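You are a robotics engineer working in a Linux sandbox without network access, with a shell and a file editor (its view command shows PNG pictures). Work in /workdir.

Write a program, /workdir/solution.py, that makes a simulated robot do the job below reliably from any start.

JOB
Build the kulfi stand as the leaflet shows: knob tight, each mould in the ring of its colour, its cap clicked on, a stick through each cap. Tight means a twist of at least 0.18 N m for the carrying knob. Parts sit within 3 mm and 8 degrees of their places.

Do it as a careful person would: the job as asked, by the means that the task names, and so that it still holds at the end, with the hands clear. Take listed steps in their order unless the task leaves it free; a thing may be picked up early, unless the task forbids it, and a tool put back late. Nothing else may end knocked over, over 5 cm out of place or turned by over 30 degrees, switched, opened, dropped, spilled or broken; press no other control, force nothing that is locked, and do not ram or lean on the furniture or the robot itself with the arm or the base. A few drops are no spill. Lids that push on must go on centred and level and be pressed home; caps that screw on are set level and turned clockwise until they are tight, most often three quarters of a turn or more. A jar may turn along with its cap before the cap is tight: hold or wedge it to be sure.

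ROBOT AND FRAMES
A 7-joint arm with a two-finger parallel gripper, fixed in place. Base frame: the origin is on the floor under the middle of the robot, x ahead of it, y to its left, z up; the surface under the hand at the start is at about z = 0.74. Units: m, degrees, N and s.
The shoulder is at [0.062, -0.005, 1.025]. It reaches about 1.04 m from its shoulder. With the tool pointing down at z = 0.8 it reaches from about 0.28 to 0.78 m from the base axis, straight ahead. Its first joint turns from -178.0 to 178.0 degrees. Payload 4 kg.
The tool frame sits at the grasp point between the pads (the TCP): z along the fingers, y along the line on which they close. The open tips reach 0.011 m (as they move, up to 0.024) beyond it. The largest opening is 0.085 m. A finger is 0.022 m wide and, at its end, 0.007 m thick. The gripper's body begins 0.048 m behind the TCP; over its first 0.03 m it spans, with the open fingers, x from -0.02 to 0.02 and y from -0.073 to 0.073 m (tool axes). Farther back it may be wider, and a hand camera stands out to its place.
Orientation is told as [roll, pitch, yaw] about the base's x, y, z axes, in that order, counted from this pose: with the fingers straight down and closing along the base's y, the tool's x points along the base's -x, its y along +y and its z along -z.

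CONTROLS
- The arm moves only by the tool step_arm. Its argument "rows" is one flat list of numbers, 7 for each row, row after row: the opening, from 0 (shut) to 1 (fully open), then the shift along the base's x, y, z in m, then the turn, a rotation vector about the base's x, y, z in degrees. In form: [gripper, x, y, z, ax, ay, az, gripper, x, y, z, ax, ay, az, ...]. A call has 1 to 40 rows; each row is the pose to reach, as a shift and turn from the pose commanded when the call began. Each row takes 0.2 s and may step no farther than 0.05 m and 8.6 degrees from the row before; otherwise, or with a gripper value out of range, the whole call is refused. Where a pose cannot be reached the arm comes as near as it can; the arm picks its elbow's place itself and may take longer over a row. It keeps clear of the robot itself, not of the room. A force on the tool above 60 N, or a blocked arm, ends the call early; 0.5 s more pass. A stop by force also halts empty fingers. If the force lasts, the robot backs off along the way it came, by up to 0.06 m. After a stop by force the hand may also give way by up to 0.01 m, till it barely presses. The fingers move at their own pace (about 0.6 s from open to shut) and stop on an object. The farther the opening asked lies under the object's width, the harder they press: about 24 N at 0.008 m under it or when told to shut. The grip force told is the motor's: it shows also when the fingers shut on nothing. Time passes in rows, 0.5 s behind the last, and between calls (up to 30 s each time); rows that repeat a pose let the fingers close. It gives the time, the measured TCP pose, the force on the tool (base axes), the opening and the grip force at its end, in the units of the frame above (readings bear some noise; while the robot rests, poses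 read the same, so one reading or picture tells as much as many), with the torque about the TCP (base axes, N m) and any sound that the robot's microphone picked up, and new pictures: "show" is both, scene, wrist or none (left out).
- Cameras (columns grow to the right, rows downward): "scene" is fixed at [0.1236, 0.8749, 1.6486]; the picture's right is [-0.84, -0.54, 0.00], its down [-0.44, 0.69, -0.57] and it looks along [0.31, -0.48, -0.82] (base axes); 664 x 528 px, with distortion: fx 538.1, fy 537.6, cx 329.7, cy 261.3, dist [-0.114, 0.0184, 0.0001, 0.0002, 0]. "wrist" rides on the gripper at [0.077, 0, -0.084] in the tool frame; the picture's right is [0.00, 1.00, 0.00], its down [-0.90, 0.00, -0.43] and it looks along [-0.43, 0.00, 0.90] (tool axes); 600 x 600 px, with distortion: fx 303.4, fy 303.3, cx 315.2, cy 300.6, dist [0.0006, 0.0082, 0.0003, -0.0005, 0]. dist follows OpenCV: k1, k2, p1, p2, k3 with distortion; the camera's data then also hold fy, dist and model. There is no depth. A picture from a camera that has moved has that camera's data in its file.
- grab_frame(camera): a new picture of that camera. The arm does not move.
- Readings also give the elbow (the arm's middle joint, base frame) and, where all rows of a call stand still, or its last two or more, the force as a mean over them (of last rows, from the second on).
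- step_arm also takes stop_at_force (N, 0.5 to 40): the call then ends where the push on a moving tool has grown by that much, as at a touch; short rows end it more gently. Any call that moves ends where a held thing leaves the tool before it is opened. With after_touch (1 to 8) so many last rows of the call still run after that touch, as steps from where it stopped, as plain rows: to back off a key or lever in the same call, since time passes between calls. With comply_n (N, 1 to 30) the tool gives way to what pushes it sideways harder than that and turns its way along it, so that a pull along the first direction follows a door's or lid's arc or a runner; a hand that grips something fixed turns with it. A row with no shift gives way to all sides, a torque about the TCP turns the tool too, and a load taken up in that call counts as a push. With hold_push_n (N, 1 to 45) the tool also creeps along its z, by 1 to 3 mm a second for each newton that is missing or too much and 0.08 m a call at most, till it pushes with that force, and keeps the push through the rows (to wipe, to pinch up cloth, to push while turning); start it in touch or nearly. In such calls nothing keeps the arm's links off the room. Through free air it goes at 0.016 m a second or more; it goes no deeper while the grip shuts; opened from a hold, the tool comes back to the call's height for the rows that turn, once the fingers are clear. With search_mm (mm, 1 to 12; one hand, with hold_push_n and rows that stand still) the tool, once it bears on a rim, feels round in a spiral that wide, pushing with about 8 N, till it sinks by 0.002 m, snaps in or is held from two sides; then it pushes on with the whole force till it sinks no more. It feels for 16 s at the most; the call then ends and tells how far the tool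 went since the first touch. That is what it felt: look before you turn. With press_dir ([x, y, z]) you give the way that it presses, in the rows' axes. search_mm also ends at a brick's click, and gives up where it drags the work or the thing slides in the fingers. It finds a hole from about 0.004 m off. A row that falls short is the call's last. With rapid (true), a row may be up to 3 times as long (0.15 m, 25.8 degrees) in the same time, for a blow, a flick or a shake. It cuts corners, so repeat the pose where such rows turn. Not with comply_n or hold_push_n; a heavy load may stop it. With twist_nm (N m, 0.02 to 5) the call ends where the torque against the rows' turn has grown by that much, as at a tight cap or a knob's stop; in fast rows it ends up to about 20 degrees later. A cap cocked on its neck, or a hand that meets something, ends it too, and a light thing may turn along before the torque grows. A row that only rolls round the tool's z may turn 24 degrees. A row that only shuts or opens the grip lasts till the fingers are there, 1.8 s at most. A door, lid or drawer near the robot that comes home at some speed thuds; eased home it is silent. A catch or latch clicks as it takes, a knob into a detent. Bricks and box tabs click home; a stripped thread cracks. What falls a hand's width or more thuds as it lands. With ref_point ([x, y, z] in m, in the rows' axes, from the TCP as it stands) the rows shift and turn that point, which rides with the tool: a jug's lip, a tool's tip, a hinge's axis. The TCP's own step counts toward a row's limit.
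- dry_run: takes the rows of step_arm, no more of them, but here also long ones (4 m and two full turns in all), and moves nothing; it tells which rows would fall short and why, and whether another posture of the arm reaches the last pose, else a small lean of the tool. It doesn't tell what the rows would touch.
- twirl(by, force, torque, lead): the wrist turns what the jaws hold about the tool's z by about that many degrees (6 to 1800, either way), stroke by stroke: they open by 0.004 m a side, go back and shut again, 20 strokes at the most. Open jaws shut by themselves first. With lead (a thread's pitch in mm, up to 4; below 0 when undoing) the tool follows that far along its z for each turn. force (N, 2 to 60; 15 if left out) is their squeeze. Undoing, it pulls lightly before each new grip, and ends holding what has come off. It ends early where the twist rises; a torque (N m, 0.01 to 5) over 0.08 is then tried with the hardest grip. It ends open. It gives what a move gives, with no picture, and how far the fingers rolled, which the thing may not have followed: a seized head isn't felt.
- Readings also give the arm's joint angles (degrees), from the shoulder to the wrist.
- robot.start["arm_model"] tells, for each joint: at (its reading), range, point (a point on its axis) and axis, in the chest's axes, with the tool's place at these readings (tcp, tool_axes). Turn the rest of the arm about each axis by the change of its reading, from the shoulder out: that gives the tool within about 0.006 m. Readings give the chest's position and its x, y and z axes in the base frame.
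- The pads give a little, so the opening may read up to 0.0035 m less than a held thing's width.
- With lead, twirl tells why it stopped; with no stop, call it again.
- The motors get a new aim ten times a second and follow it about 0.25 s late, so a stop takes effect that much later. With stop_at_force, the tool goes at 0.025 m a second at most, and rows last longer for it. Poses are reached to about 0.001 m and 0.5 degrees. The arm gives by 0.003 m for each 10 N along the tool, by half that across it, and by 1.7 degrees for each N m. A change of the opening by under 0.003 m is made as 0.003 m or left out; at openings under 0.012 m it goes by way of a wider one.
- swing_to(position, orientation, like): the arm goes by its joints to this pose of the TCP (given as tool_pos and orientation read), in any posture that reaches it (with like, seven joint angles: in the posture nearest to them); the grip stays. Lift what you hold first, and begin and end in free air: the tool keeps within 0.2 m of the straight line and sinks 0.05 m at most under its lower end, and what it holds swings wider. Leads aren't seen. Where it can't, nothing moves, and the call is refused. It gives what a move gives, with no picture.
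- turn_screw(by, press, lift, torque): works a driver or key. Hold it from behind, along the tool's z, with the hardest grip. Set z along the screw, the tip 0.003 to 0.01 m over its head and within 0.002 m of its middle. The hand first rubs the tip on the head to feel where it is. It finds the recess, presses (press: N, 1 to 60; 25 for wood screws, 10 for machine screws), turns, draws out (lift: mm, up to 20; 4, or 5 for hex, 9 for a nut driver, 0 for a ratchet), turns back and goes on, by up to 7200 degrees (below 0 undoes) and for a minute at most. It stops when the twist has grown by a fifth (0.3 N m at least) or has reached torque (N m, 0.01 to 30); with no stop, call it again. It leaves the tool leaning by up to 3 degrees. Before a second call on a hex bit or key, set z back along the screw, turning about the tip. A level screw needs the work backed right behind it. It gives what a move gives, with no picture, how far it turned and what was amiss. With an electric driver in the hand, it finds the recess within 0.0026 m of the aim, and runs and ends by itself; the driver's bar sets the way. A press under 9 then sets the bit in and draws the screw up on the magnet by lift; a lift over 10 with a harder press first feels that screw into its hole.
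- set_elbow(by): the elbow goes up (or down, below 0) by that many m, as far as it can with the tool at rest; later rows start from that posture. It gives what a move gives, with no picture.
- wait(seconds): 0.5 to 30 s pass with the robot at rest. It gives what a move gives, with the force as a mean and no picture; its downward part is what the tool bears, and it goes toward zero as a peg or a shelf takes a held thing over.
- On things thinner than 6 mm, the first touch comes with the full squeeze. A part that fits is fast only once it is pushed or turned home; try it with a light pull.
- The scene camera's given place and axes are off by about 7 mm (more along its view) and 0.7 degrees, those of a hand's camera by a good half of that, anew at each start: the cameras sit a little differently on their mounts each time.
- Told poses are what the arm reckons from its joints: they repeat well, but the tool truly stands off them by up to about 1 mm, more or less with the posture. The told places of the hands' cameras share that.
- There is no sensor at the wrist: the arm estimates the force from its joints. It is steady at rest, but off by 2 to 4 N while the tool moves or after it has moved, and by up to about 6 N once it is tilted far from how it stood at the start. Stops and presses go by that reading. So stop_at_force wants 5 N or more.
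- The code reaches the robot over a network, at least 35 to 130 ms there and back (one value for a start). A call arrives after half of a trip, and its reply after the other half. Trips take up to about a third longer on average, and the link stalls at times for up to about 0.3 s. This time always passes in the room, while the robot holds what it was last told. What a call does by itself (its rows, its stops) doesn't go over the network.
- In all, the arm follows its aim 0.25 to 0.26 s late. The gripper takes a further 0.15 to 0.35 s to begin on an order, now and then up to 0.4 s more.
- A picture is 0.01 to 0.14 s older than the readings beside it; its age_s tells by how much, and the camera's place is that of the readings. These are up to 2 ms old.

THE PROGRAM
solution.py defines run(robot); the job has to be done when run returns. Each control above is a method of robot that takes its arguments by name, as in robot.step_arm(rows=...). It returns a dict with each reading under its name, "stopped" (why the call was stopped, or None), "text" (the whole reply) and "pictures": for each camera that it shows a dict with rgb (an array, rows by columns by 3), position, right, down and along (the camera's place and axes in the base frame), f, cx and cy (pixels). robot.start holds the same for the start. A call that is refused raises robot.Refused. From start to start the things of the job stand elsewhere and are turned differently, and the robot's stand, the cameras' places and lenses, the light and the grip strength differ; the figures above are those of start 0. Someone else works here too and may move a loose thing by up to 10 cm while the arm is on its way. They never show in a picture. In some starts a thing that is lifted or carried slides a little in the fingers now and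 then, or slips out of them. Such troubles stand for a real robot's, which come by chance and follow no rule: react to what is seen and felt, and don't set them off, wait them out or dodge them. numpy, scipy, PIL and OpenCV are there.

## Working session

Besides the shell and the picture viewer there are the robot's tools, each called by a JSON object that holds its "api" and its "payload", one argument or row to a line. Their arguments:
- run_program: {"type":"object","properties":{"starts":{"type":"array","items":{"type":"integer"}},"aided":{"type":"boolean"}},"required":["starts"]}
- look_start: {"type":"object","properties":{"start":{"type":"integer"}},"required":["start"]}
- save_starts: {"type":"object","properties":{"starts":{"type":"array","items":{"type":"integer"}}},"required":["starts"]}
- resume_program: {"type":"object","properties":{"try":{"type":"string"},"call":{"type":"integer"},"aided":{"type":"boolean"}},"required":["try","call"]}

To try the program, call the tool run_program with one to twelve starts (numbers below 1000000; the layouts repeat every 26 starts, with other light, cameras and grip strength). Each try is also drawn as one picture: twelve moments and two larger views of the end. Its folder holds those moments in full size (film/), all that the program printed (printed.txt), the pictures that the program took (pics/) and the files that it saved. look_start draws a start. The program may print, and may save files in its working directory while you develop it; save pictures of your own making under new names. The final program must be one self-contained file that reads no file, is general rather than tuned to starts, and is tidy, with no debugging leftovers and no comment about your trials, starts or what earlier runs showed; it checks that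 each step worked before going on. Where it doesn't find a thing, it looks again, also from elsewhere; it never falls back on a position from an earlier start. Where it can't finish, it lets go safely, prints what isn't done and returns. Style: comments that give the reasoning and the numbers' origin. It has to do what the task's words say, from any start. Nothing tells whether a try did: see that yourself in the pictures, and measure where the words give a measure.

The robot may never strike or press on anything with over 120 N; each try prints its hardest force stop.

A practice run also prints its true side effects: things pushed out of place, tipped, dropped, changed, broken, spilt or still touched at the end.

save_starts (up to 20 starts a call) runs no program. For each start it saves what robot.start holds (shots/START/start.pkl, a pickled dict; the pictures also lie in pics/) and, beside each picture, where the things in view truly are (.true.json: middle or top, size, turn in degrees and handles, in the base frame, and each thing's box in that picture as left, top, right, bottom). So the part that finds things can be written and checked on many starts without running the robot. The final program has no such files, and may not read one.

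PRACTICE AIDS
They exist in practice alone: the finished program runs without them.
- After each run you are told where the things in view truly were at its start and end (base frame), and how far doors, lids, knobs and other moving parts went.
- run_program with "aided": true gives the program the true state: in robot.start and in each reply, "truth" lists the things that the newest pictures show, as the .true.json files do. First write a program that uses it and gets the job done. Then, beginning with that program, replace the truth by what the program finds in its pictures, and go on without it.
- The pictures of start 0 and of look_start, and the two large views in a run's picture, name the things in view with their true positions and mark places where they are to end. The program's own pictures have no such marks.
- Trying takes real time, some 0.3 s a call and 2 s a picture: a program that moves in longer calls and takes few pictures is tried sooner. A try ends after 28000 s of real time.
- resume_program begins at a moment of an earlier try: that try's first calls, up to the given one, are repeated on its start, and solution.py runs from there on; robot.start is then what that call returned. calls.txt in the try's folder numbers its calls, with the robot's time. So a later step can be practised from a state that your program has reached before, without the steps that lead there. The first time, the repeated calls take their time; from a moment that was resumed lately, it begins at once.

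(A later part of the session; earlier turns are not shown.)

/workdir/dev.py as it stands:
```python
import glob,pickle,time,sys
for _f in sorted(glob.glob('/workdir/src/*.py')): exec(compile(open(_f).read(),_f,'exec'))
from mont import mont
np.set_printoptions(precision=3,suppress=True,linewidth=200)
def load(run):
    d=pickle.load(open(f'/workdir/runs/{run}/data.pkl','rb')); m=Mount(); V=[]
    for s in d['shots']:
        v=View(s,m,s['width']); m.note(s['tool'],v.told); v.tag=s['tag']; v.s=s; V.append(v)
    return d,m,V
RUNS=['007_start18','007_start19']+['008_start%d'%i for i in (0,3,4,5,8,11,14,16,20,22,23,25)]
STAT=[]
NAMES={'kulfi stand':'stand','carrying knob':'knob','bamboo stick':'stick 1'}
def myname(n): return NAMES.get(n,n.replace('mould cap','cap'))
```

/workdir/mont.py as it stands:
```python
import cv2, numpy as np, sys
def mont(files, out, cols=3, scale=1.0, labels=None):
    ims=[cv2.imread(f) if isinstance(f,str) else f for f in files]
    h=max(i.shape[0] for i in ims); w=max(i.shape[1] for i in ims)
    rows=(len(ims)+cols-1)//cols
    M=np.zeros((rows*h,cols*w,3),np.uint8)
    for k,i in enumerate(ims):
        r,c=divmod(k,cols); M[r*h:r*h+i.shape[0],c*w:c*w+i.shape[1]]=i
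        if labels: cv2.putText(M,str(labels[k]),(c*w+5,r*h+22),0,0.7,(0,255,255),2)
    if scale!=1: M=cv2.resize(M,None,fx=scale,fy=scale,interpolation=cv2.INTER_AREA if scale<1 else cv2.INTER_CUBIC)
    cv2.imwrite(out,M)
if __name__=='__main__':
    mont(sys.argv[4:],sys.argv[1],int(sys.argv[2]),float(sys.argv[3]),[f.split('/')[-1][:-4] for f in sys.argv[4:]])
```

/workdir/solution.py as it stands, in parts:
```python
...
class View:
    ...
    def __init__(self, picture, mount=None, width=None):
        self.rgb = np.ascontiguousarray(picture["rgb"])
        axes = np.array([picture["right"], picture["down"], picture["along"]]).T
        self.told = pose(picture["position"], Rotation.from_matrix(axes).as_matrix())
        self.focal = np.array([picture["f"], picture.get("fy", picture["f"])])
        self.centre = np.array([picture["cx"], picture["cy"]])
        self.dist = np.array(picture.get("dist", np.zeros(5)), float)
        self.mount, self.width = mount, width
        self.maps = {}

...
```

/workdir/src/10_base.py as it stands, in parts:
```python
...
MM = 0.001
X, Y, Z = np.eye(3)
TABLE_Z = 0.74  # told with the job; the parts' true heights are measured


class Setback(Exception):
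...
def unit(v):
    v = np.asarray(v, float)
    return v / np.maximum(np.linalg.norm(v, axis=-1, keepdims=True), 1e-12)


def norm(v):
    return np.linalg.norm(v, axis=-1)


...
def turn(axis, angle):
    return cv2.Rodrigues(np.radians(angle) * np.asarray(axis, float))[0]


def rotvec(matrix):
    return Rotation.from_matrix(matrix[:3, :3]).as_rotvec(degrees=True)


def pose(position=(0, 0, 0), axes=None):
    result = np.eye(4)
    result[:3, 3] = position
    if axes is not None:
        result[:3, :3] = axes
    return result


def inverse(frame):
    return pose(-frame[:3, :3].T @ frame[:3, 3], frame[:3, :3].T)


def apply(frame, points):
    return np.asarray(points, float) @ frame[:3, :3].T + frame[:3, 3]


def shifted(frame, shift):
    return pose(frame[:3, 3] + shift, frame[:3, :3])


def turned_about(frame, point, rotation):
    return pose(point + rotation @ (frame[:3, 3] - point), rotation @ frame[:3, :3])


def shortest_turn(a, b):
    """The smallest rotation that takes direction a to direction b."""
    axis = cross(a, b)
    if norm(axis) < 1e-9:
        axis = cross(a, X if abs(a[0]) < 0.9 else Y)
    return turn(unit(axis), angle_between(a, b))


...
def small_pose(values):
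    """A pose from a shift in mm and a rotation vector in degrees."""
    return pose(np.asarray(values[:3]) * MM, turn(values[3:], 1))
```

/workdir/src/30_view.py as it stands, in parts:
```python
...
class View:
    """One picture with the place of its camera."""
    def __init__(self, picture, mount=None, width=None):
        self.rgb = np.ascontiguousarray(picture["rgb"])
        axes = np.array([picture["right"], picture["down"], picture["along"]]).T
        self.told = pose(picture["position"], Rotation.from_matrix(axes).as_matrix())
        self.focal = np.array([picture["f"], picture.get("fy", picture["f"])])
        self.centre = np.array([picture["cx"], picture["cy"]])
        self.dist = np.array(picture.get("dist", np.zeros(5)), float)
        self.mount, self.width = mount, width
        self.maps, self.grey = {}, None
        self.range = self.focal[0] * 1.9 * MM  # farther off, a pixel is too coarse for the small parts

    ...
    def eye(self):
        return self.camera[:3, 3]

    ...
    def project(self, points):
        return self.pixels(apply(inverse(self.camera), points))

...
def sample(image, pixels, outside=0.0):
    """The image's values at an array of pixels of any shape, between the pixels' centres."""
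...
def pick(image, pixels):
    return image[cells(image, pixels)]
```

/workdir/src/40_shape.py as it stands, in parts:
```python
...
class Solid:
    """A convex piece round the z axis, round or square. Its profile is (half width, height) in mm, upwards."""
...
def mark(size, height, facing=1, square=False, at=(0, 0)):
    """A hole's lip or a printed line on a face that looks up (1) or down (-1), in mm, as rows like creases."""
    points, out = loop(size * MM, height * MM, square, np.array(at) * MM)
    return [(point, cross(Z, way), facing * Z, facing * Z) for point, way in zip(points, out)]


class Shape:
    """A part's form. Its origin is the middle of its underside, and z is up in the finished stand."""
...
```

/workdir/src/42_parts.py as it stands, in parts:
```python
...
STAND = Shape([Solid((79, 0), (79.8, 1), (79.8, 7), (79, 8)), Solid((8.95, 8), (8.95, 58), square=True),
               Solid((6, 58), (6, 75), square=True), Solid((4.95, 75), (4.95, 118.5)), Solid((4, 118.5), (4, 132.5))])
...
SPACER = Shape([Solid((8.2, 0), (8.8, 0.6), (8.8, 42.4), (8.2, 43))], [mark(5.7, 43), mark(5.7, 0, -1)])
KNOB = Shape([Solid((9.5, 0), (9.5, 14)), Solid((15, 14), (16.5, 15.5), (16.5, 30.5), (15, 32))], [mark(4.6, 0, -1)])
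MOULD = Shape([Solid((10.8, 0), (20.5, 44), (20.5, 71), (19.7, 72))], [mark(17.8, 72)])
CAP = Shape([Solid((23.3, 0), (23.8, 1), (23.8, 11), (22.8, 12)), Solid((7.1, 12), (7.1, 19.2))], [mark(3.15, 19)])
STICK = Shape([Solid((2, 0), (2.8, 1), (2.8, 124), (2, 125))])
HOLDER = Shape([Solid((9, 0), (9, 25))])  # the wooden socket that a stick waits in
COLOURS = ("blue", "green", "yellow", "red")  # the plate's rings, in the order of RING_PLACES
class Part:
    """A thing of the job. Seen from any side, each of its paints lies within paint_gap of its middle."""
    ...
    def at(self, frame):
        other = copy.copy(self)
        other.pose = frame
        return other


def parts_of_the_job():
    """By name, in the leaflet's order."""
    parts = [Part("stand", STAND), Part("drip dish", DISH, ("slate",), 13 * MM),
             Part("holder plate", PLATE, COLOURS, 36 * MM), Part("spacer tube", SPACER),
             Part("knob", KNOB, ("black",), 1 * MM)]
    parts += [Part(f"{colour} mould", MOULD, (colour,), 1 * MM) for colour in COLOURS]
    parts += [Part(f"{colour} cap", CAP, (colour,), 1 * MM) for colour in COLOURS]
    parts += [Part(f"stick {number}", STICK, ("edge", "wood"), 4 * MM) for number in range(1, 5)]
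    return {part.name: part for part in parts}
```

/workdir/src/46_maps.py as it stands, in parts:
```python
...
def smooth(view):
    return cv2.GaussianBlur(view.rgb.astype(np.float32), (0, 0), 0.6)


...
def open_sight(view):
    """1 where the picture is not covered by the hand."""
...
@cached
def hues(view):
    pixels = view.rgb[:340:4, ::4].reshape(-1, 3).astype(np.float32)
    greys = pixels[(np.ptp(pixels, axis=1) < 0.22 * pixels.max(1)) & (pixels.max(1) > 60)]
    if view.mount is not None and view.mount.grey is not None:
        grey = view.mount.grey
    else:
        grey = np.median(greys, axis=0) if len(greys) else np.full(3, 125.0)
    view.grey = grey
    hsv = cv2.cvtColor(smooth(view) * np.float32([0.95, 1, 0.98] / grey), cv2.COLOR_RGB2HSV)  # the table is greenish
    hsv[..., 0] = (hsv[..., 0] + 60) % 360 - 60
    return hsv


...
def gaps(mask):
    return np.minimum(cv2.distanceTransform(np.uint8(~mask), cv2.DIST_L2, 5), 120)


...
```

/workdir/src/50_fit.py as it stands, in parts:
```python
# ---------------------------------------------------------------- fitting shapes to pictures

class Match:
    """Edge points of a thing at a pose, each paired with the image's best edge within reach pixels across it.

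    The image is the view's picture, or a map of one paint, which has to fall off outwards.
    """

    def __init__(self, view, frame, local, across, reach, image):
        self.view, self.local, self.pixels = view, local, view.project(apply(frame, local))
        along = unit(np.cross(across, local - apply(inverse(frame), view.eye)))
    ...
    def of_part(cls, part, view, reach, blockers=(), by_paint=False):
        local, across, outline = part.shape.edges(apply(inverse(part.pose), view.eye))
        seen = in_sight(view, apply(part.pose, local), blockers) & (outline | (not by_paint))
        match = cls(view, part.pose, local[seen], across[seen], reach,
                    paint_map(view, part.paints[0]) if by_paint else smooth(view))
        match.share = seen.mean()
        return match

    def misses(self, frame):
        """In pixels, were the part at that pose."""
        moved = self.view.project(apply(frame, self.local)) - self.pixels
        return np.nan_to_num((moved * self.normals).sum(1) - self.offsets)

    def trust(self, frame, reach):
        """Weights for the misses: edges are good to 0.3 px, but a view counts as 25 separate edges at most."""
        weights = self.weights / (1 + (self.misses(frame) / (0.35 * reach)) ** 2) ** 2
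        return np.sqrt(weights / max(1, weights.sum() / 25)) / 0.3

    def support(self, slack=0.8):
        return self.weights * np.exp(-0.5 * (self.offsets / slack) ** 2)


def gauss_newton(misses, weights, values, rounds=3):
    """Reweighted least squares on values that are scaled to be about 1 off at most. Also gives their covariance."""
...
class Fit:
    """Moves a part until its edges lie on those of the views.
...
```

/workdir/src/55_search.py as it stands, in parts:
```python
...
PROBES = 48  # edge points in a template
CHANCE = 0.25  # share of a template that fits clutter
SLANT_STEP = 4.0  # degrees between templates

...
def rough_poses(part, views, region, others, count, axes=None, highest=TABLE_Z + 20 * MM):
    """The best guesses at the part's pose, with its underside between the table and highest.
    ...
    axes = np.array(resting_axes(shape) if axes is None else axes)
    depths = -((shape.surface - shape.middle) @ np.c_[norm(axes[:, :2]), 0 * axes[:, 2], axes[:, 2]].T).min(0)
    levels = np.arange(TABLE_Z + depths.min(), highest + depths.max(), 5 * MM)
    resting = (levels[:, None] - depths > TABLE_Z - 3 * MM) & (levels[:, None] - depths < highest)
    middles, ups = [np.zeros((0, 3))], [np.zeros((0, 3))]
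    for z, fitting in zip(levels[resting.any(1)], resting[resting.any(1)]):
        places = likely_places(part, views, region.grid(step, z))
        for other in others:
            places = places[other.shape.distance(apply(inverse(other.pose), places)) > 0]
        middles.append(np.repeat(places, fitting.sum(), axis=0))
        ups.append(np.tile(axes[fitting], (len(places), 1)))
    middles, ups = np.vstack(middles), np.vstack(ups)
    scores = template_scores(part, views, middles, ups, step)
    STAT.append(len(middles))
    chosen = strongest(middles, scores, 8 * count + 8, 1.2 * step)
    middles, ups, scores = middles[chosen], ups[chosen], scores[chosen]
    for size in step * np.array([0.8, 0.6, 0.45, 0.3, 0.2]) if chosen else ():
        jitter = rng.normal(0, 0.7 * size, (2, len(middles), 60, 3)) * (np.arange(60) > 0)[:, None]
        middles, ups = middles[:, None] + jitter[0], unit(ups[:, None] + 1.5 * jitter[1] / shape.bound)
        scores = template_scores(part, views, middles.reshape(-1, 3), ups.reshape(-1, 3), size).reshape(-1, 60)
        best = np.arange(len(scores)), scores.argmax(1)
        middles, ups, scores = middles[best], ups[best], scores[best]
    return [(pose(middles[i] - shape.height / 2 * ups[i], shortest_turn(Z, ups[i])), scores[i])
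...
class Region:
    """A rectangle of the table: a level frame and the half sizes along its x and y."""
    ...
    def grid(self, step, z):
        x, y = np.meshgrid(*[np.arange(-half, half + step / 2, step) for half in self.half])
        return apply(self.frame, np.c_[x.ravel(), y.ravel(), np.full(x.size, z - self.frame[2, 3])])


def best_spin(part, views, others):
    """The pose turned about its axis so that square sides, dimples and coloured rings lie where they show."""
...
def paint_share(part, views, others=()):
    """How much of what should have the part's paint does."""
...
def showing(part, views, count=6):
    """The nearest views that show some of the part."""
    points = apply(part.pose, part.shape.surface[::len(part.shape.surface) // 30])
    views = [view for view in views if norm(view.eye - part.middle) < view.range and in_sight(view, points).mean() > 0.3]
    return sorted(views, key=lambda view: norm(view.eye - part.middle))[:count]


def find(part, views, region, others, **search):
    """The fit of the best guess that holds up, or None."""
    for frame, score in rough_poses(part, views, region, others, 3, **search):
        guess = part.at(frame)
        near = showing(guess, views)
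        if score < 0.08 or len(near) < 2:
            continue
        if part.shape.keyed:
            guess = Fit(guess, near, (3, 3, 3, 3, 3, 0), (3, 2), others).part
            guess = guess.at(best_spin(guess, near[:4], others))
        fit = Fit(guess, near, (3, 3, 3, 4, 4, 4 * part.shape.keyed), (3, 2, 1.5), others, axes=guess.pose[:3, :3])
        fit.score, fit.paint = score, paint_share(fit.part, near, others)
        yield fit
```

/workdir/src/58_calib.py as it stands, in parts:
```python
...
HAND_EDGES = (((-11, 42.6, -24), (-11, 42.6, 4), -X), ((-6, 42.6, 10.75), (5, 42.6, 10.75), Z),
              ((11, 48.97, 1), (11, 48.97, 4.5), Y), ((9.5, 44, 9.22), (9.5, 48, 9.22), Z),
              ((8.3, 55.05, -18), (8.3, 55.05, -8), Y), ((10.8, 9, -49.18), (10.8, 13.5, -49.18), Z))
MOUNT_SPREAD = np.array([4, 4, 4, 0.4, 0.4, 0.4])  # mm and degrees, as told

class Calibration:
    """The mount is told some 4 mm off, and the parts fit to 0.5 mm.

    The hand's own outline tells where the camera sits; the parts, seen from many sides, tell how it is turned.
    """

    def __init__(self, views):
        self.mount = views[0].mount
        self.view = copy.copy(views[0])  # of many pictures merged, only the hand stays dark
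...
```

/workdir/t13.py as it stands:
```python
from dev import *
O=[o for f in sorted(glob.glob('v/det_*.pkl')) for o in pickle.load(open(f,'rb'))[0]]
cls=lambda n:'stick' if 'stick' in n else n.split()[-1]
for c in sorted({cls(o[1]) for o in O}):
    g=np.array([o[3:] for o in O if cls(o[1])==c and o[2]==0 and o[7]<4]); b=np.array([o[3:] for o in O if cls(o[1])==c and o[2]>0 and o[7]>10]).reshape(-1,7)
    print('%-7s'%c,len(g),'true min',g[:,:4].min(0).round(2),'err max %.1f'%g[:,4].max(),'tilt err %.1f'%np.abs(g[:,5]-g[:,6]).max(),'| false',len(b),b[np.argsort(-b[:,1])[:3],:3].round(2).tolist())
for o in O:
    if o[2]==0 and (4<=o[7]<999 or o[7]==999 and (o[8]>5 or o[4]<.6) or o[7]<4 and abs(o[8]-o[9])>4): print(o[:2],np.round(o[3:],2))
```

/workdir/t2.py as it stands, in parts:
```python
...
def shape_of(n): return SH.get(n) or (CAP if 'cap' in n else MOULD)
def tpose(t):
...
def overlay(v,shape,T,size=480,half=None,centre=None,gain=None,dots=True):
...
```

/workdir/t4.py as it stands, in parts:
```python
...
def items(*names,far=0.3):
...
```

View /workdir/v/a.png

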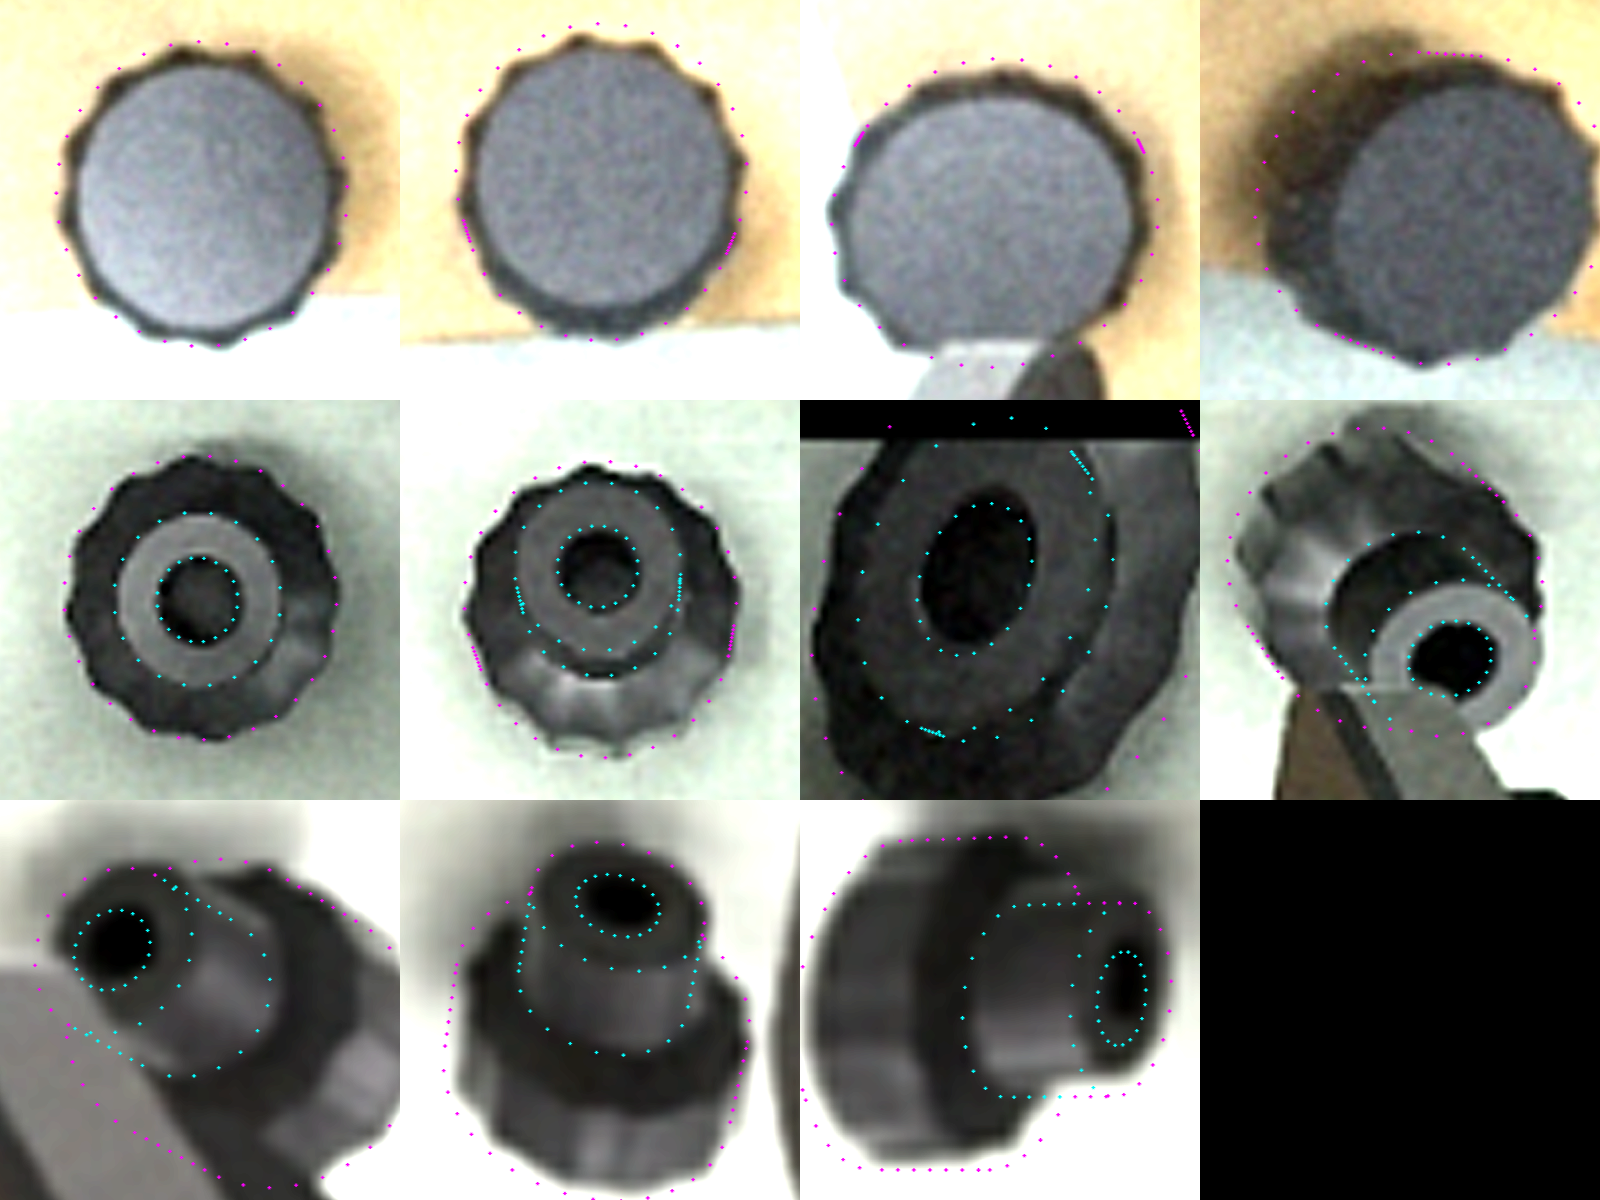

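```bash
cd /workdir && cat > t14.py <<'E'
from t2 import *
from scipy.optimize import minimize
C=pickle.load(open('v/cal.pkl','rb')); D=[]
for r in RUNS[:2]+['008_start'+a for a in ('0','5','16','23','22')]:
    d,m,V=load(r); m.correction=small_pose(C[r]); t=[t for t in d['truth'] if 'knob' in t['name']][0]
    p=Part('k',KNOB).at(tpose(t)); D.append((p,showing(p,V[:31],5)))
def mk(q): return Shape([Solid((q[0],0),(q[0],q[1])),Solid((q[0],q[1]),(q[2],q[3]),(q[2],q[4]),(q[5],q[6]))],[mark(q[7],0,-1),mark(q[5],q[6])])
def f(q):
    S=mk(q); out=[]
    for p,V in D:
        p.shape=S; F=Fit(p,V,(2,2,2,0,0,0),(2,)); out.append(F.support)
    return -np.mean(out)
q=np.array([9.5,13,16,17,29,14.5,32,4.6])
for p,V in D: p.shape=mk(q); p.pose=Fit(p,V,(2,2,2,0,0,0),(3,2)).pose
b=f(q); print(b)
for st in (.6,.3):
  for k in range(8):
    for s in (1,-1):
        while True:
            q2=q.copy(); q2[k]+=s*st*(1 if k in(1,3,4,6) else .5); b2=f(q2)
            if b2<b-1e-3: q,b=q2,b2
            else: break
  print(q,b)
E
python3 t14.py
```

```text
-0.7101085672314403
[ 9.5 13.  16.3 17.  29.  13.9 32.   4.6] -0.7690424100187434
[ 9.5  13.   16.3  17.   29.   14.05 32.    4.6 ] -0.7707103548641402
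```

```bash
cd /workdir && python3 - <<'E'
s=open('src/42_parts.py').read()
s=s.replace('''KNOB = Shape([Solid((9.5, 0), (9.5, 14)), Solid((15, 14), (16.5, 15.5), (16.5, 30.5), (15, 32))], [mark(4.6, 0, -1)])''','''KNOB = Shape([Solid((9.5, 0), (9.5, 13)), Solid((9.5, 13), (16.3, 17), (16.3, 29), (14.05, 32))],
             [mark(4.6, 0, -1), mark(14.05, 32)])''')
open('src/42_parts.py','w').write(s)
E
cat > t14.py <<'E'
from t2 import *
C=pickle.load(open('v/cal.pkl','rb')); D=[]
for r in RUNS[:1]+['008_start'+a for a in ('5','16')]:
    d,m,V=load(r); m.correction=small_pose(C[r])
    for t in [t for t in d['truth'] if 'stick' in t['name']][::3]:
        p=Part('k',STICK).at(pose([*t['centre'][:2],.75])); D.append((p,showing(p,V[:31],5)))
def mk(q): return Shape([Solid((q[0],0),(q[0],q[1])),Solid((q[2],q[1]),(q[2],q[3]))])
def f(q):
    S=mk(q); out=[]
    for p,V in D:
        p.shape=S; F=Fit(p,V,(2,2,0,0,0,0),(2,)); out.append(F.support)
    return -np.mean(out)
q=np.array([9,25,2.8,125])
for p,V in D: p.shape=mk(q); p.pose=Fit(p,V,(2,2,0,0,0,0),(3,2)).pose
b=f(q); print(b)
for st in (1.,.4):
  for k in range(4):
    for s in (1,-1):
        while True:
            q2=q.copy(); q2[k]+=s*st*(1.5,3,.2,1)[k]/(1+(k==0)); b2=f(q2)
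            if b2<b-1e-3: q,b=q2,b2
            else: break
  print(q,b)
mont([overlay(v,mk(q),p.pose,400,half=.022,centre=[0,0,z]) for z in (.014,.115) for p,V in (D[0],D[2]) for v in V[1:3]],'v/a.png',4)
E
python3 t14.py
```

```text
-0.6265540091224766
[  9.   28.    2.6 126. ] -0.6465479116831282
[  8.7  26.8   2.6 126. ] -0.6824974824821851
```

View /workdir/v/a.png

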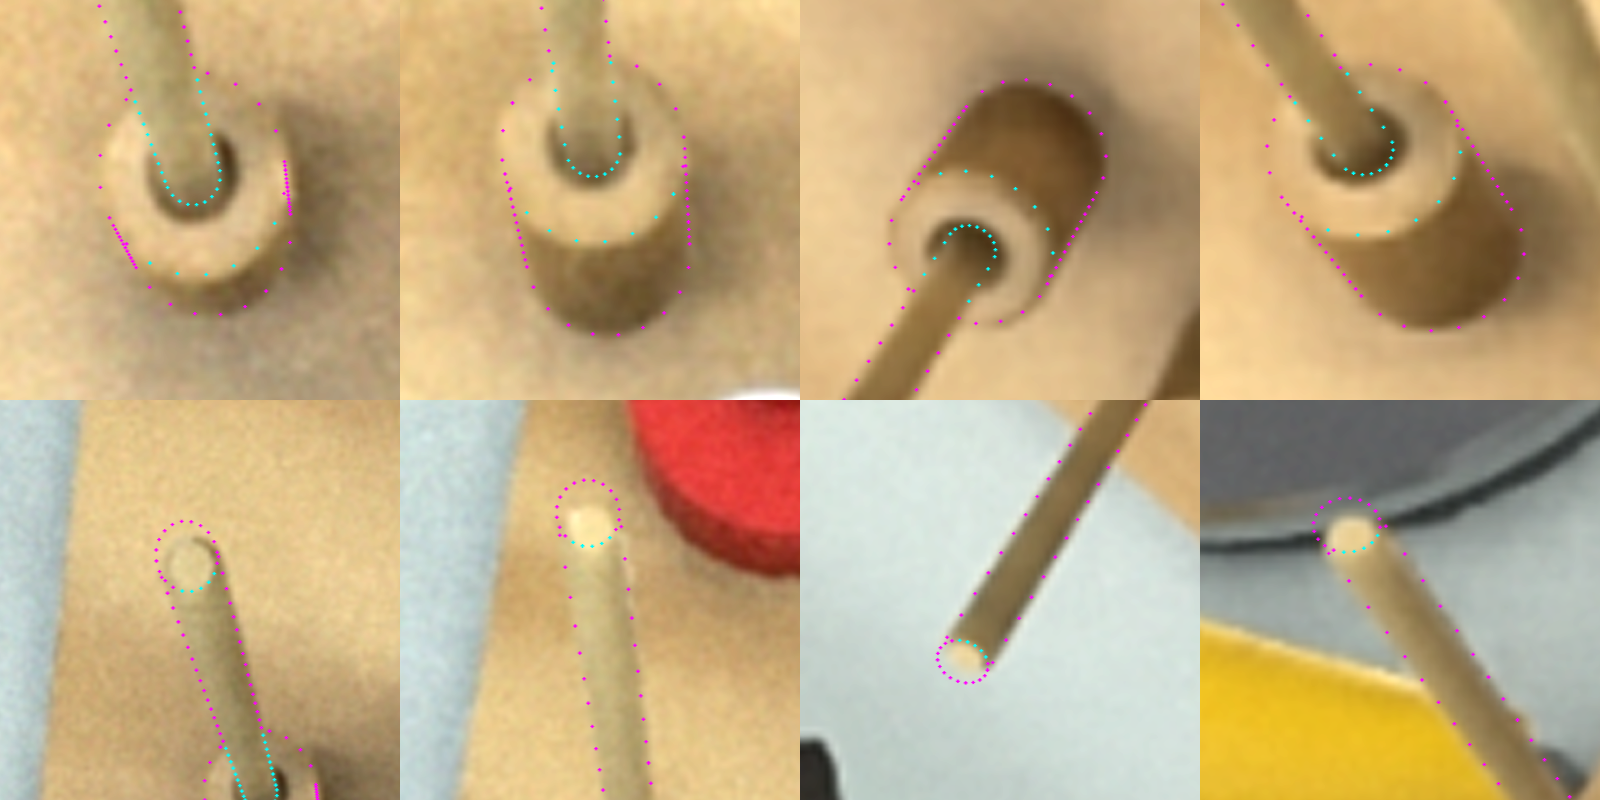

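```bash
cd /workdir && python3 - <<'E'
s=open('src/42_parts.py').read()
s=s.replace("Solid((9, 0), (9, 25))","Solid((8.7, 0), (8.7, 26.5))").replace("Solid((2, 0), (2.8, 1), (2.8, 124), (2, 125))","Solid((2, 0), (2.7, 1), (2.7, 124), (2, 125))")
s=s.replace("[mark(3.15, 19)])","[mark(3.15, 19), mark(3.15, 0, -1), mark(21, 0, -1)])")
s=s.replace('''def parts_of_the_job''','''def holder_of(stick):
    return Part("holder", HOLDER).at(pose([*apply(stick.pose, 13 * MM * Z)[:2], BOARD_Z]))


def parts_of_the_job''')
open('src/42_parts.py','w').write(s)
s=open('src/10_base.py').read()
s=s.replace("true heights are measured\n","true heights are measured\nBOARD_Z = TABLE_Z + 10 * MM  # the wooden boards that the parts are laid out on\n")
open('src/10_base.py','w').write(s)
s=open('src/55_search.py').read()
s=s.replace("places)) > 0]","places)) > 2 * MM]")
s=s[:s.index('def find(')]+'''def settle(part, views, others):
    """The close fit of a loose part. What is nearly level is taken as level, unless a tilt fits clearly better."""
    shape, spin = part.shape, 4 * part.shape.keyed
    if shape is STICK and part.tilt < 10 and part.pose[2, 3] < BOARD_Z + 15 * MM:
        part = part.at(shifted(part.pose, (BOARD_Z - part.pose[2, 3]) * part.pose[:3, 2]))  # it stands in a holder
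        return Fit(part, views, (3, 3, 0.3, 1, 1, 0), (3, 2, 1.5), [*others, holder_of(part)])
    free = Fit(part, views, (3, 3, 3, 4, 4, spin), (3, 2, 1.5), others, axes=part.pose[:3, :3])
    if 12 < free.part.tilt < 168:
        return free
    level = turned_about(free.pose, free.part.middle, shortest_turn(free.pose[:3, 2], np.sign(free.pose[2, 2]) * Z))
    flat = Fit(part.at(level), views, (3, 3, 3, 0, 0, spin), (2, 1.5), others)
    return flat if flat.support > free.support - 0.04 else free


def find(part, views, region, others, **search):
    """The pose of the best guess that holds up in a close fit, or None."""
    for frame, score in rough_poses(part, views, region, others, 4, **search):
        guess = part.at(frame)
        near = showing(guess, views)
        if score < 0.1 or len(near) < 2:
            continue
        guesses = [guess]
        if part.shape.keyed:
            guess = Fit(guess, near, (3, 3, 3, 3, 3, 0), (3, 2), others).part
            guesses = [guess.at(best_spin(guess, near[:4], others))]
        elif part.shape is CAP:  # its body, 12 mm high, looks much the same either way up
            guesses.append(guess.at(frame @ pose(12 * MM * Z, turn(X, 180))))
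        fit = max((settle(guess, near, others) for guess in guesses), key=lambda fit: fit.evidence)
        STAT.append((part.name, score, fit.support, paint_share(fit.part, near, others), fit.seen, fit.part))
        # Real parts have over half of their edges met, and nearly all of their paint.
        if fit.support > 0.45 and fit.seen > 1.3 and paint_share(fit.part, near, others) > 0.7:
            return fit.pose
    return None
'''
s=s.replace("    STAT.append(len(middles))\n","").replace("CHANCE = 0.25  # share of a template that fits clutter\n","")
open('src/55_search.py','w').write(s)
s=open('src/50_fit.py').read()
s+="        self.evidence = (support - CHANCE).sum()\n"
s=s.replace("class Match:","CHANCE = 0.25  # share of a shape's edges that clutter meets by chance\n\n\nclass Match:")
open('src/50_fit.py','w').write(s)
s=open('src/58_calib.py').read()
s=s[:s.index('class Calibration')]+'''def calibrate_by_hand(views):
    """The mount is told some 4 mm off, and the parts fit to 0.5 mm: the hand's outline shows where it truly is."""
    mount, view = views[0].mount, copy.copy(views[0])
    view.rgb, view.maps = np.percentile([view.rgb for view in views], 70, axis=0), {}  # only the hand stays dark
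    sides = list(itertools.product(HAND_EDGES, ((1, 1, 1), (1, -1, 1))))
    points = np.vstack([np.linspace(a, b, 8) * side * MM for (a, b, _), side in sides])
    across = np.repeat([out * side for (_, _, out), side in sides], 8, axis=0)
    brightness = smooth(view).max(2)
    dark = brightness < 0.68 * np.median(brightness[300:450, 250:380])  # against the gap between the fingers
    outside = gaps(dark) - gaps(~dark)

    def tool_with(values):
        mount.correction = small_pose(values * MOUNT_SPREAD)
        return view.tool

    def off_outline(values):
        return sample(outside, view.project(apply(tool_with(values), points)))

    values = np.zeros(6)
    for _ in range(10):
        slopes = np.array([off_outline(values + 0.1 * step) - off_outline(values) for step in np.eye(6)[:3]]) / 0.1
        values[:3] -= np.linalg.lstsq(slopes.T, off_outline(values), rcond=None)[0]
    for reach in (3, 2, 1.5):
        match = Match(view, tool_with(values), points, across, reach, smooth(view))
        values, _ = gauss_newton(lambda x: match.misses(tool_with(x)), lambda x: match.trust(tool_with(x), reach), values)
    tool_with(values)


def calibrate_by_parts(views, parts):
    """Turns the mount about the TCP, which the hand has fixed, until all views agree on the parts' poses."""
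    mount = views[0].mount
    start = mount.true

    def poses(values):
        mount.correction = inverse(mount.told) @ pose(axes=turn(values[:3] * MOUNT_SPREAD[3:], 1)) @ start
        return [part.pose @ pose(3 * MM * shift) for part, shift in zip(parts, values[3:].reshape(-1, 3))]

    values = np.zeros(3 + 3 * len(parts))
    for reach in (3, 2, 1.5):
        groups = [[Match.of_part(part.at(frame), view, reach, [other for other in parts if other is not part])
                   for view in showing(part, views)] for part, frame in zip(parts, poses(values))]
        values, _ = gauss_newton(
            lambda x: np.concatenate([m.misses(frame) for group, frame in zip(groups, poses(x)) for m in group]),
            lambda x: np.concatenate([m.trust(frame, reach) for group, frame in zip(groups, poses(x)) for m in group]),
            values, 2)
    for part, frame in zip(parts, poses(values)):
        part.pose = frame
'''
open('src/58_calib.py','w').write(s)
s=open('src/46_maps.py').read()
a=s.index('@cached\ndef hues'); b=s.index('    hsv[..., 0] = (hsv')
s=s[:a]+'''def table_grey(views):
    pixels = np.vstack([view.rgb[:340:4, ::4].reshape(-1, 3) for view in views]).astype(float)
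    greys = pixels[(np.ptp(pixels, axis=1) < 0.22 * pixels.max(1)) & (pixels.max(1) > 60)]
    return np.median(greys[:, 1]) * np.median(greys / greys[:, 1:2], axis=0)


@cached
def hues(view):
    grey = table_grey([view]) if view.mount is None else view.mount.grey
    hsv = cv2.cvtColor(smooth(view) * np.float32([0.94, 1, 0.98] / grey), cv2.COLOR_RGB2HSV)  # the table is greenish
'''+s[b:]
open('src/46_maps.py','w').write(s)
s=open('src/30_view.py').read().replace("self.maps, self.grey = {}, None","self.maps = {}")
open('src/30_view.py','w').write(s)
E
cat > t12.py <<'E'
from dev import *
C=pickle.load(open('v/cal2.pkl','rb'))
for r in ['008_start'+a for a in sys.argv[1:]]:
    t0=time.time(); d,m,V=load(r); calibrate_by_hand(V); m.grey=table_grey(V); STAT.clear()
    P=parts_of_the_job(); R=Region(d['area']@pose([0,-.05,0]),(.35,.65)); known=[]; out=[]
    for n in sorted(P,key=lambda n:(P[n].shape is SPACER,P[n].shape is STICK,P[n].shape is STAND)):
        p=P[n]
        if n=='stick 1':
            calibrate_by_parts(V,known); x=np.r_[m.correction[:3,3]/MM,rotvec(m.correction)]; print(r,x-C[r])
            for q in known: f=settle(q,showing(q,V),[o for o in known if o is not q]); q.pose=f.pose; STAT.append((q.name,1,f.support,1,f.seen,f.part))
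        p.pose=find(p,V,R,known,axes=[Z] if p.shape in(STICK,SPACER) else None)
        if p.pose is not None: known+=[p]+([holder_of(p)] if p.shape is STICK else [])
        else: print(r,n,'MISSING')
    for n,sc,su,pa,se,q in STAT:
        T=[t for t in d['truth'] if myname(t['name'])[:5]==n[:5] and (myname(t['name'])==n or 'stick' in n)]
        if q.pose is P[n].pose: out.append((r,n,0,sc,su,pa,se,min([norm(q.middle-t['centre'])/MM for t in T]+[999]),q.tilt,T[0]['tilt'] if T else -1))
    pickle.dump((out,x,{n:p.pose for n,p in P.items()}),open(f'v/det_{r}.pkl','wb'))
E
export OMP_NUM_THREADS=1 OPENBLAS_NUM_THREADS=1; python3 t12.py 0 3 4 5 8 11 > v/o1 2>&1 & python3 t12.py 14 16 20 22 23 25 > v/o2 2>&1; wait; cat v/o1 v/o2; python3 t13.py
```

```text
008_start0 [-0.017 -0.016 -0.234 -0.009  0.007  0.031]
008_start3 holder plate MISSING
008_start3 [-0.053 -0.138 -0.227 -0.042  0.013  0.05 ]
008_start4 [-0.193 -0.136 -0.239 -0.051  0.067 -0.05 ]
008_start5 [ 0.043 -0.009 -0.217  0.02  -0.027 -0.014]
008_start8 [ 0.299 -0.217 -0.14  -0.107 -0.13   0.079]
008_start11 [ 0.138 -0.063 -0.236 -0.013 -0.064  0.01 ]
008_start14 [-0.057 -0.353 -0.077 -0.143  0.012 -0.016]
008_start16 [ 0.165 -0.055 -0.234 -0.018 -0.068 -0.037]
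008_start20 [ 0.749 -0.085 -0.24  -0.013 -0.295  0.225]
008_start22 blue cap MISSING
008_start22 [ 0.529 -0.244 -0.238 -0.125 -0.226 -0.011]
008_start23 [-0.217 -0.081 -0.188 -0.034  0.092  0.023]
008_start25 [-0.114 -0.09  -0.229 -0.042  0.041 -0.037]
cap     33 true min [1.   0.62 1.   3.56] err max 2.2 tilt err 0.8 | false 0 []
dish    12 true min [1.   0.63 1.   2.46] err max 2.3 tilt err 0.0 | false 0 []
knob    12 true min [1.   0.62 1.   2.42] err max 1.7 tilt err 1.1 | false 0 []
mould   47 true min [1.   0.57 1.   2.73] err max 2.6 tilt err 2.4 | false 0 []
plate   11 true min [1.   0.81 1.   1.67] err max 1.5 tilt err 0.6 | false 0 []
stand   12 true min [1.   0.56 1.   3.39] err max 3.0 tilt err 0.0 | false 0 []
stick   48 true min [0.22 0.57 0.98 1.69] err max 3.6 tilt err 3.8 | false 0 []
tube    12 true min [0.3  0.55 0.92 3.21] err max 2.3 tilt err 0.0 | false 0 []
('008_start14', 'green mould') [ 1.    0.76  1.    2.6   4.5  75.6  77.  ]
('008_start20', 'yellow cap') [  1.     0.53   1.     4.46   7.54 168.45  14.  ]
('008_start25', 'yellow cap') [  1.     0.57   1.     4.51   8.08 169.92  13.  ]
('008_start3', 'green cap') [  1.     0.54   1.     5.52   7.77 180.     0.  ]
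```

```bash
cd /workdir && cat > t15.py <<'E'
from t2 import *
for r in ['008_start'+a for a in sys.argv[1:]]:
    d,m,V=load(r); _,x,PP=pickle.load(open(f'v/det_{r}.pkl','rb')); m.correction=small_pose(x)
    P=[Part(t['name'],shape_of(t['name'])).at(tpose(t)) for t in d['truth'] if t['tilt']<2 and 'stick' not in t['name']]
    print(r)
    for k,v in enumerate(V):
        F=[(p,Fit(p,[v],(3,3,0,0,0,0),(4,3,1.5),[q for q in P if q is not p])) for p in P if showing(p,[v])]
        E=np.array([f.change[:2] for p,f in F if f.support>.55 and f.seen>.6]).reshape(-1,2)
        if len(E): print(k,len(E),len(F),np.median(E,0).round(1),E.std(0).round(1),np.round(v.s['q']).astype(int))
E
python3 t15.py 22 20 14; cat runs/008_start22/printed.txt | tail -5
```

```text
008_start22
0 8 9 [2.2 2. ] [0.9 1.1] [-32  28   0  92 -20  36 -54]
1 7 9 [-0.4  0.4] [0.4 0.2] [-75  41 -59 110  10  21  71]
2 4 6 [1.  1.2] [0.2 0.1] [ 58  25  45 114  -4  18 -84]
3 6 7 [-0.3 -0.8] [0.4 0.6] [  7  27 -22  96  26  34  65]
4 1 2 [-0.4  1.8] [0. 0.] [ 75  49  30  72  19  49 -86]
5 1 2 [0.  0.7] [0. 0.] [30 63 -7 23 -2 88 -1]
6 2 3 [0.4 0.6] [0.1 0.3] [ 26  63   6  21  -2 101 -64]
7 8 9 [-0.5 -0.2] [0.4 0.3] [ -6  64  -8  18   3 107  63]
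8 7 7 [0.1 1.1] [0.3 0.2] [-9 51  6 44  0 88  1]
9 5 5 [1.  1.6] [0.2 0.4] [-16  62  16  25  -6  95 -41]
008_start20
0 6 8 [-1.4 -0.3] [0.8 0.5] [-104   15    0  116  -12   19  -61]
1 6 9 [-1.6  0.4] [0.2 0.4] [-149   31  -59  119   21   15   60]
2 6 7 [-1.5  0.3] [0.3 0.4] [ -12   30   45  109   13   23 -100]
3 5 5 [-2.2 -0.5] [0.5 0.5] [-60  36 -18  77  31  50  63]
6 1 3 [-1.6 -0.8] [0. 0.] [-53  61   3  25  -1  93 -65]
7 7 8 [-1.6  0. ] [0.5 0.3] [-86  61 -17  27   7 103  61]
8 6 8 [-1.7  0.2] [0.3 0.3] [-88  43   0  61   1  80   0]
9 5 6 [-1.2 -0. ] [0.4 0.2] [-94  52  13  44  -4  91 -40]
10 1 1 [-1.8 -0.5] [0. 0.] [-54  21 -10  99   4  60 -21]
008_start14
0 8 9 [0.5 1.7] [0.5 0.2] [-83  31   1  86 -22  41 -52]
1 8 9 [0.8 1.6] [0.4 0.4] [-126   42  -57  107    5   24   75]
2 6 6 [0.1 1.9] [0.1 0.2] [  3  22  42 115  -4  18 -83]
3 7 7 [0.2 1.8] [0.4 0.5] [-50  24 -26 102  26  30  65]
4 1 2 [0.  1.9] [0. 0.] [ 28  45  31  82  22  44 -90]
5 1 1 [0.1 1.2] [0. 0.] [-20  59  -7  30   0  87  -1]
6 2 3 [-0.1  1.2] [0.1 0.3] [-24  62   8  22  -2 103 -64]
7 8 8 [0.4 1.3] [0.5 0.2] [-58  60  -8  26   4 102  63]
8 7 9 [0.4 1.3] [0.3 0.2] [-60  52   4  42   2  88   1]
9 5 6 [0.2 1.3] [0.2 0.2] [-66  61  15  26  -4  92 -42]
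```

```bash
cd /workdir && cat > t16.py <<'E'
from t2 import *
def fk(st,q):
    M=st['arm_model']; T=pose(st['chest position'],np.array(st['chest axes']).T)
    for p,a,q0,qq in zip(M['point'],M['axis'],M['at'],q): T=T@turned_about(np.eye(4),np.array(p),turn(unit(a),qq-q0))
    return T
for r in ['008_start'+a if a not in('18','19') else '007_start'+a for a in sys.argv[1:]]:
    d,m,V=load(r); calibrate_by_hand(V[:10]); V=V[:31]; start=m.true
    P=[Part(t['name'],shape_of(t['name'])).at(tpose(t)) for t in d['truth'] if t['tilt']<2 and 'stick' not in t['name']]
    for v in V:
        v.t0=v.told.copy(); q=np.array(v.s['q']); F0=inverse(fk(d['start'],q)); v.J=np.array([(fk(d['start'],q+.01*e)@F0-np.eye(4))/.01 for e in np.eye(7)])
    for js in (0,.1):
        def poses(x):
            m.correction=inverse(m.told)@pose(axes=turn(x[:3]*.4,1))@start
            for v in V: v.told=(np.eye(4)+np.tensordot(x[3:10]*js,v.J,1))@v.t0
            return [p.pose@pose(2*MM*s) for p,s in zip(P,x[10:].reshape(-1,3))]
        x=np.zeros(10+3*len(P))
        for reach in (4,3,2,1.5):
            G=[[Match.of_part(p.at(f),v,reach,[o for o in P if o is not p]) for v in showing(p,V,10)] for p,f in zip(P,poses(x))]
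            x,cov=gauss_newton(lambda x:np.concatenate([k.misses(f) for g,f in zip(G,poses(x)) for k in g]),lambda x:np.concatenate([k.trust(f,reach) for g,f in zip(G,poses(x)) for k in g]),x,2)
        E=x[10:].reshape(-1,3)*2; E=np.array([p.pose[:3,:3]@e for p,e in zip(P,E)])
        print(r,js,'sup %.3f'%np.concatenate([k.support() for g in G for k in g]).mean(),(x[:3]*.4).round(2),(x[3:10]*js).round(2),E.mean(0).round(1),E.std(0).round(1),flush=True)
E
export OMP_NUM_THREADS=1 OPENBLAS_NUM_THREADS=1; python3 t16.py 22 14 > v/o1 2>&1 & python3 t16.py 20 8 > v/o2 2>&1; wait; cat v/o1 v/o2
```

```text
008_start22 0 sup 0.715 [-0.3   0.3  -0.29] [0. 0. 0. 0. 0. 0. 0.] [0.4 0.3 0.3] [0.2 0.1 0.5]
008_start22 0.1 sup 0.721 [-0.3   0.25 -0.27] [-0.03 -0.   -0.    0.08 -0.01 -0.1   0.03] [ 0.4  0.2 -0.1] [0.2 0.1 0.6]
008_start14 0 sup 0.740 [ 0.06 -0.1   0.04] [0. 0. 0. 0. 0. 0. 0.] [ 0.4  1.5 -0.4] [0.4 0.2 0.4]
008_start14 0.1 sup 0.751 [ 0.03 -0.04  0.05] [-0.03 -0.04  0.06 -0.04 -0.03  0.01  0.01] [-0.   0.5 -0.1] [0.3 0.3 0.3]
008_start20 0 sup 0.636 [0.02 0.12 0.2 ] [0. 0. 0. 0. 0. 0. 0.] [-1.6 -0.1  0.2] [0.3 0.5 0.5]
008_start20 0.1 sup 0.643 [0.01 0.13 0.15] [ 0.11  0.01  0.04 -0.03 -0.04 -0.03 -0.03] [-0.5 -0.3  0.2] [0.3 0.3 0.5]
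008_start8 0 sup 0.752 [0.1  0.1  0.16] [0. 0. 0. 0. 0. 0. 0.] [0.5 0.1 0.1] [0.3 0.3 0.3]
008_start8 0.1 sup 0.755 [0.1  0.17 0.15] [-0.03 -0.02 -0.   -0.09 -0.01  0.08  0.  ] [ 0.8 -0.2  0.7] [0.3 0.4 0.4]
```

```bash
cd /workdir && cat > t17.py <<'E'
from dev import *
ims=[]
for r in ['008_start'+a for a in sys.argv[1:]]:
    d,m,V=load(r); _,x,PP=pickle.load(open(f'v/det_{r}.pkl','rb')); m.correction=small_pose(x); m.grey=table_grey(V)
    R=Region(d['area']@pose([0,-.05,0]),(.45,.75)); G=R.grid(5*MM,TABLE_Z).reshape(301,181,3); A=[]
    S=View(d['start']['pictures']['scene'])
    for v in V+[S]:
        im=cv2.GaussianBlur(smooth(v),(0,0),2)/np.float32(m.grey if v is not S else table_grey([v])); px=v.project(G); a=sample(im,px); a[pick(open_sight(v),px)==0]=np.nan; A.append(a)
    A=np.array(A); g=(A[...,1]-(.7*A[...,0]+.3*A[...,2]))/A[...,1]
    def show(a): return np.clip(np.nan_to_num(a),0,255).astype(np.uint8).swapaxes(0,1)[::-1,::-1]
    ims+=[show(np.nanmedian(A[:-1],0)[...,::-1]*150),cv2.applyColorMap(show(128+1500*np.nanmax(g[:-1],0)),cv2.COLORMAP_JET),show(A[-1][...,::-1]*150),cv2.applyColorMap(show(128+1500*g[-1]),cv2.COLORMAP_JET)]
mont(ims,'v/a.png',4,1.45)
E
python3 t17.py 0 3 11 16 20 25 2>/dev/null
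```

```text
(no output)
```

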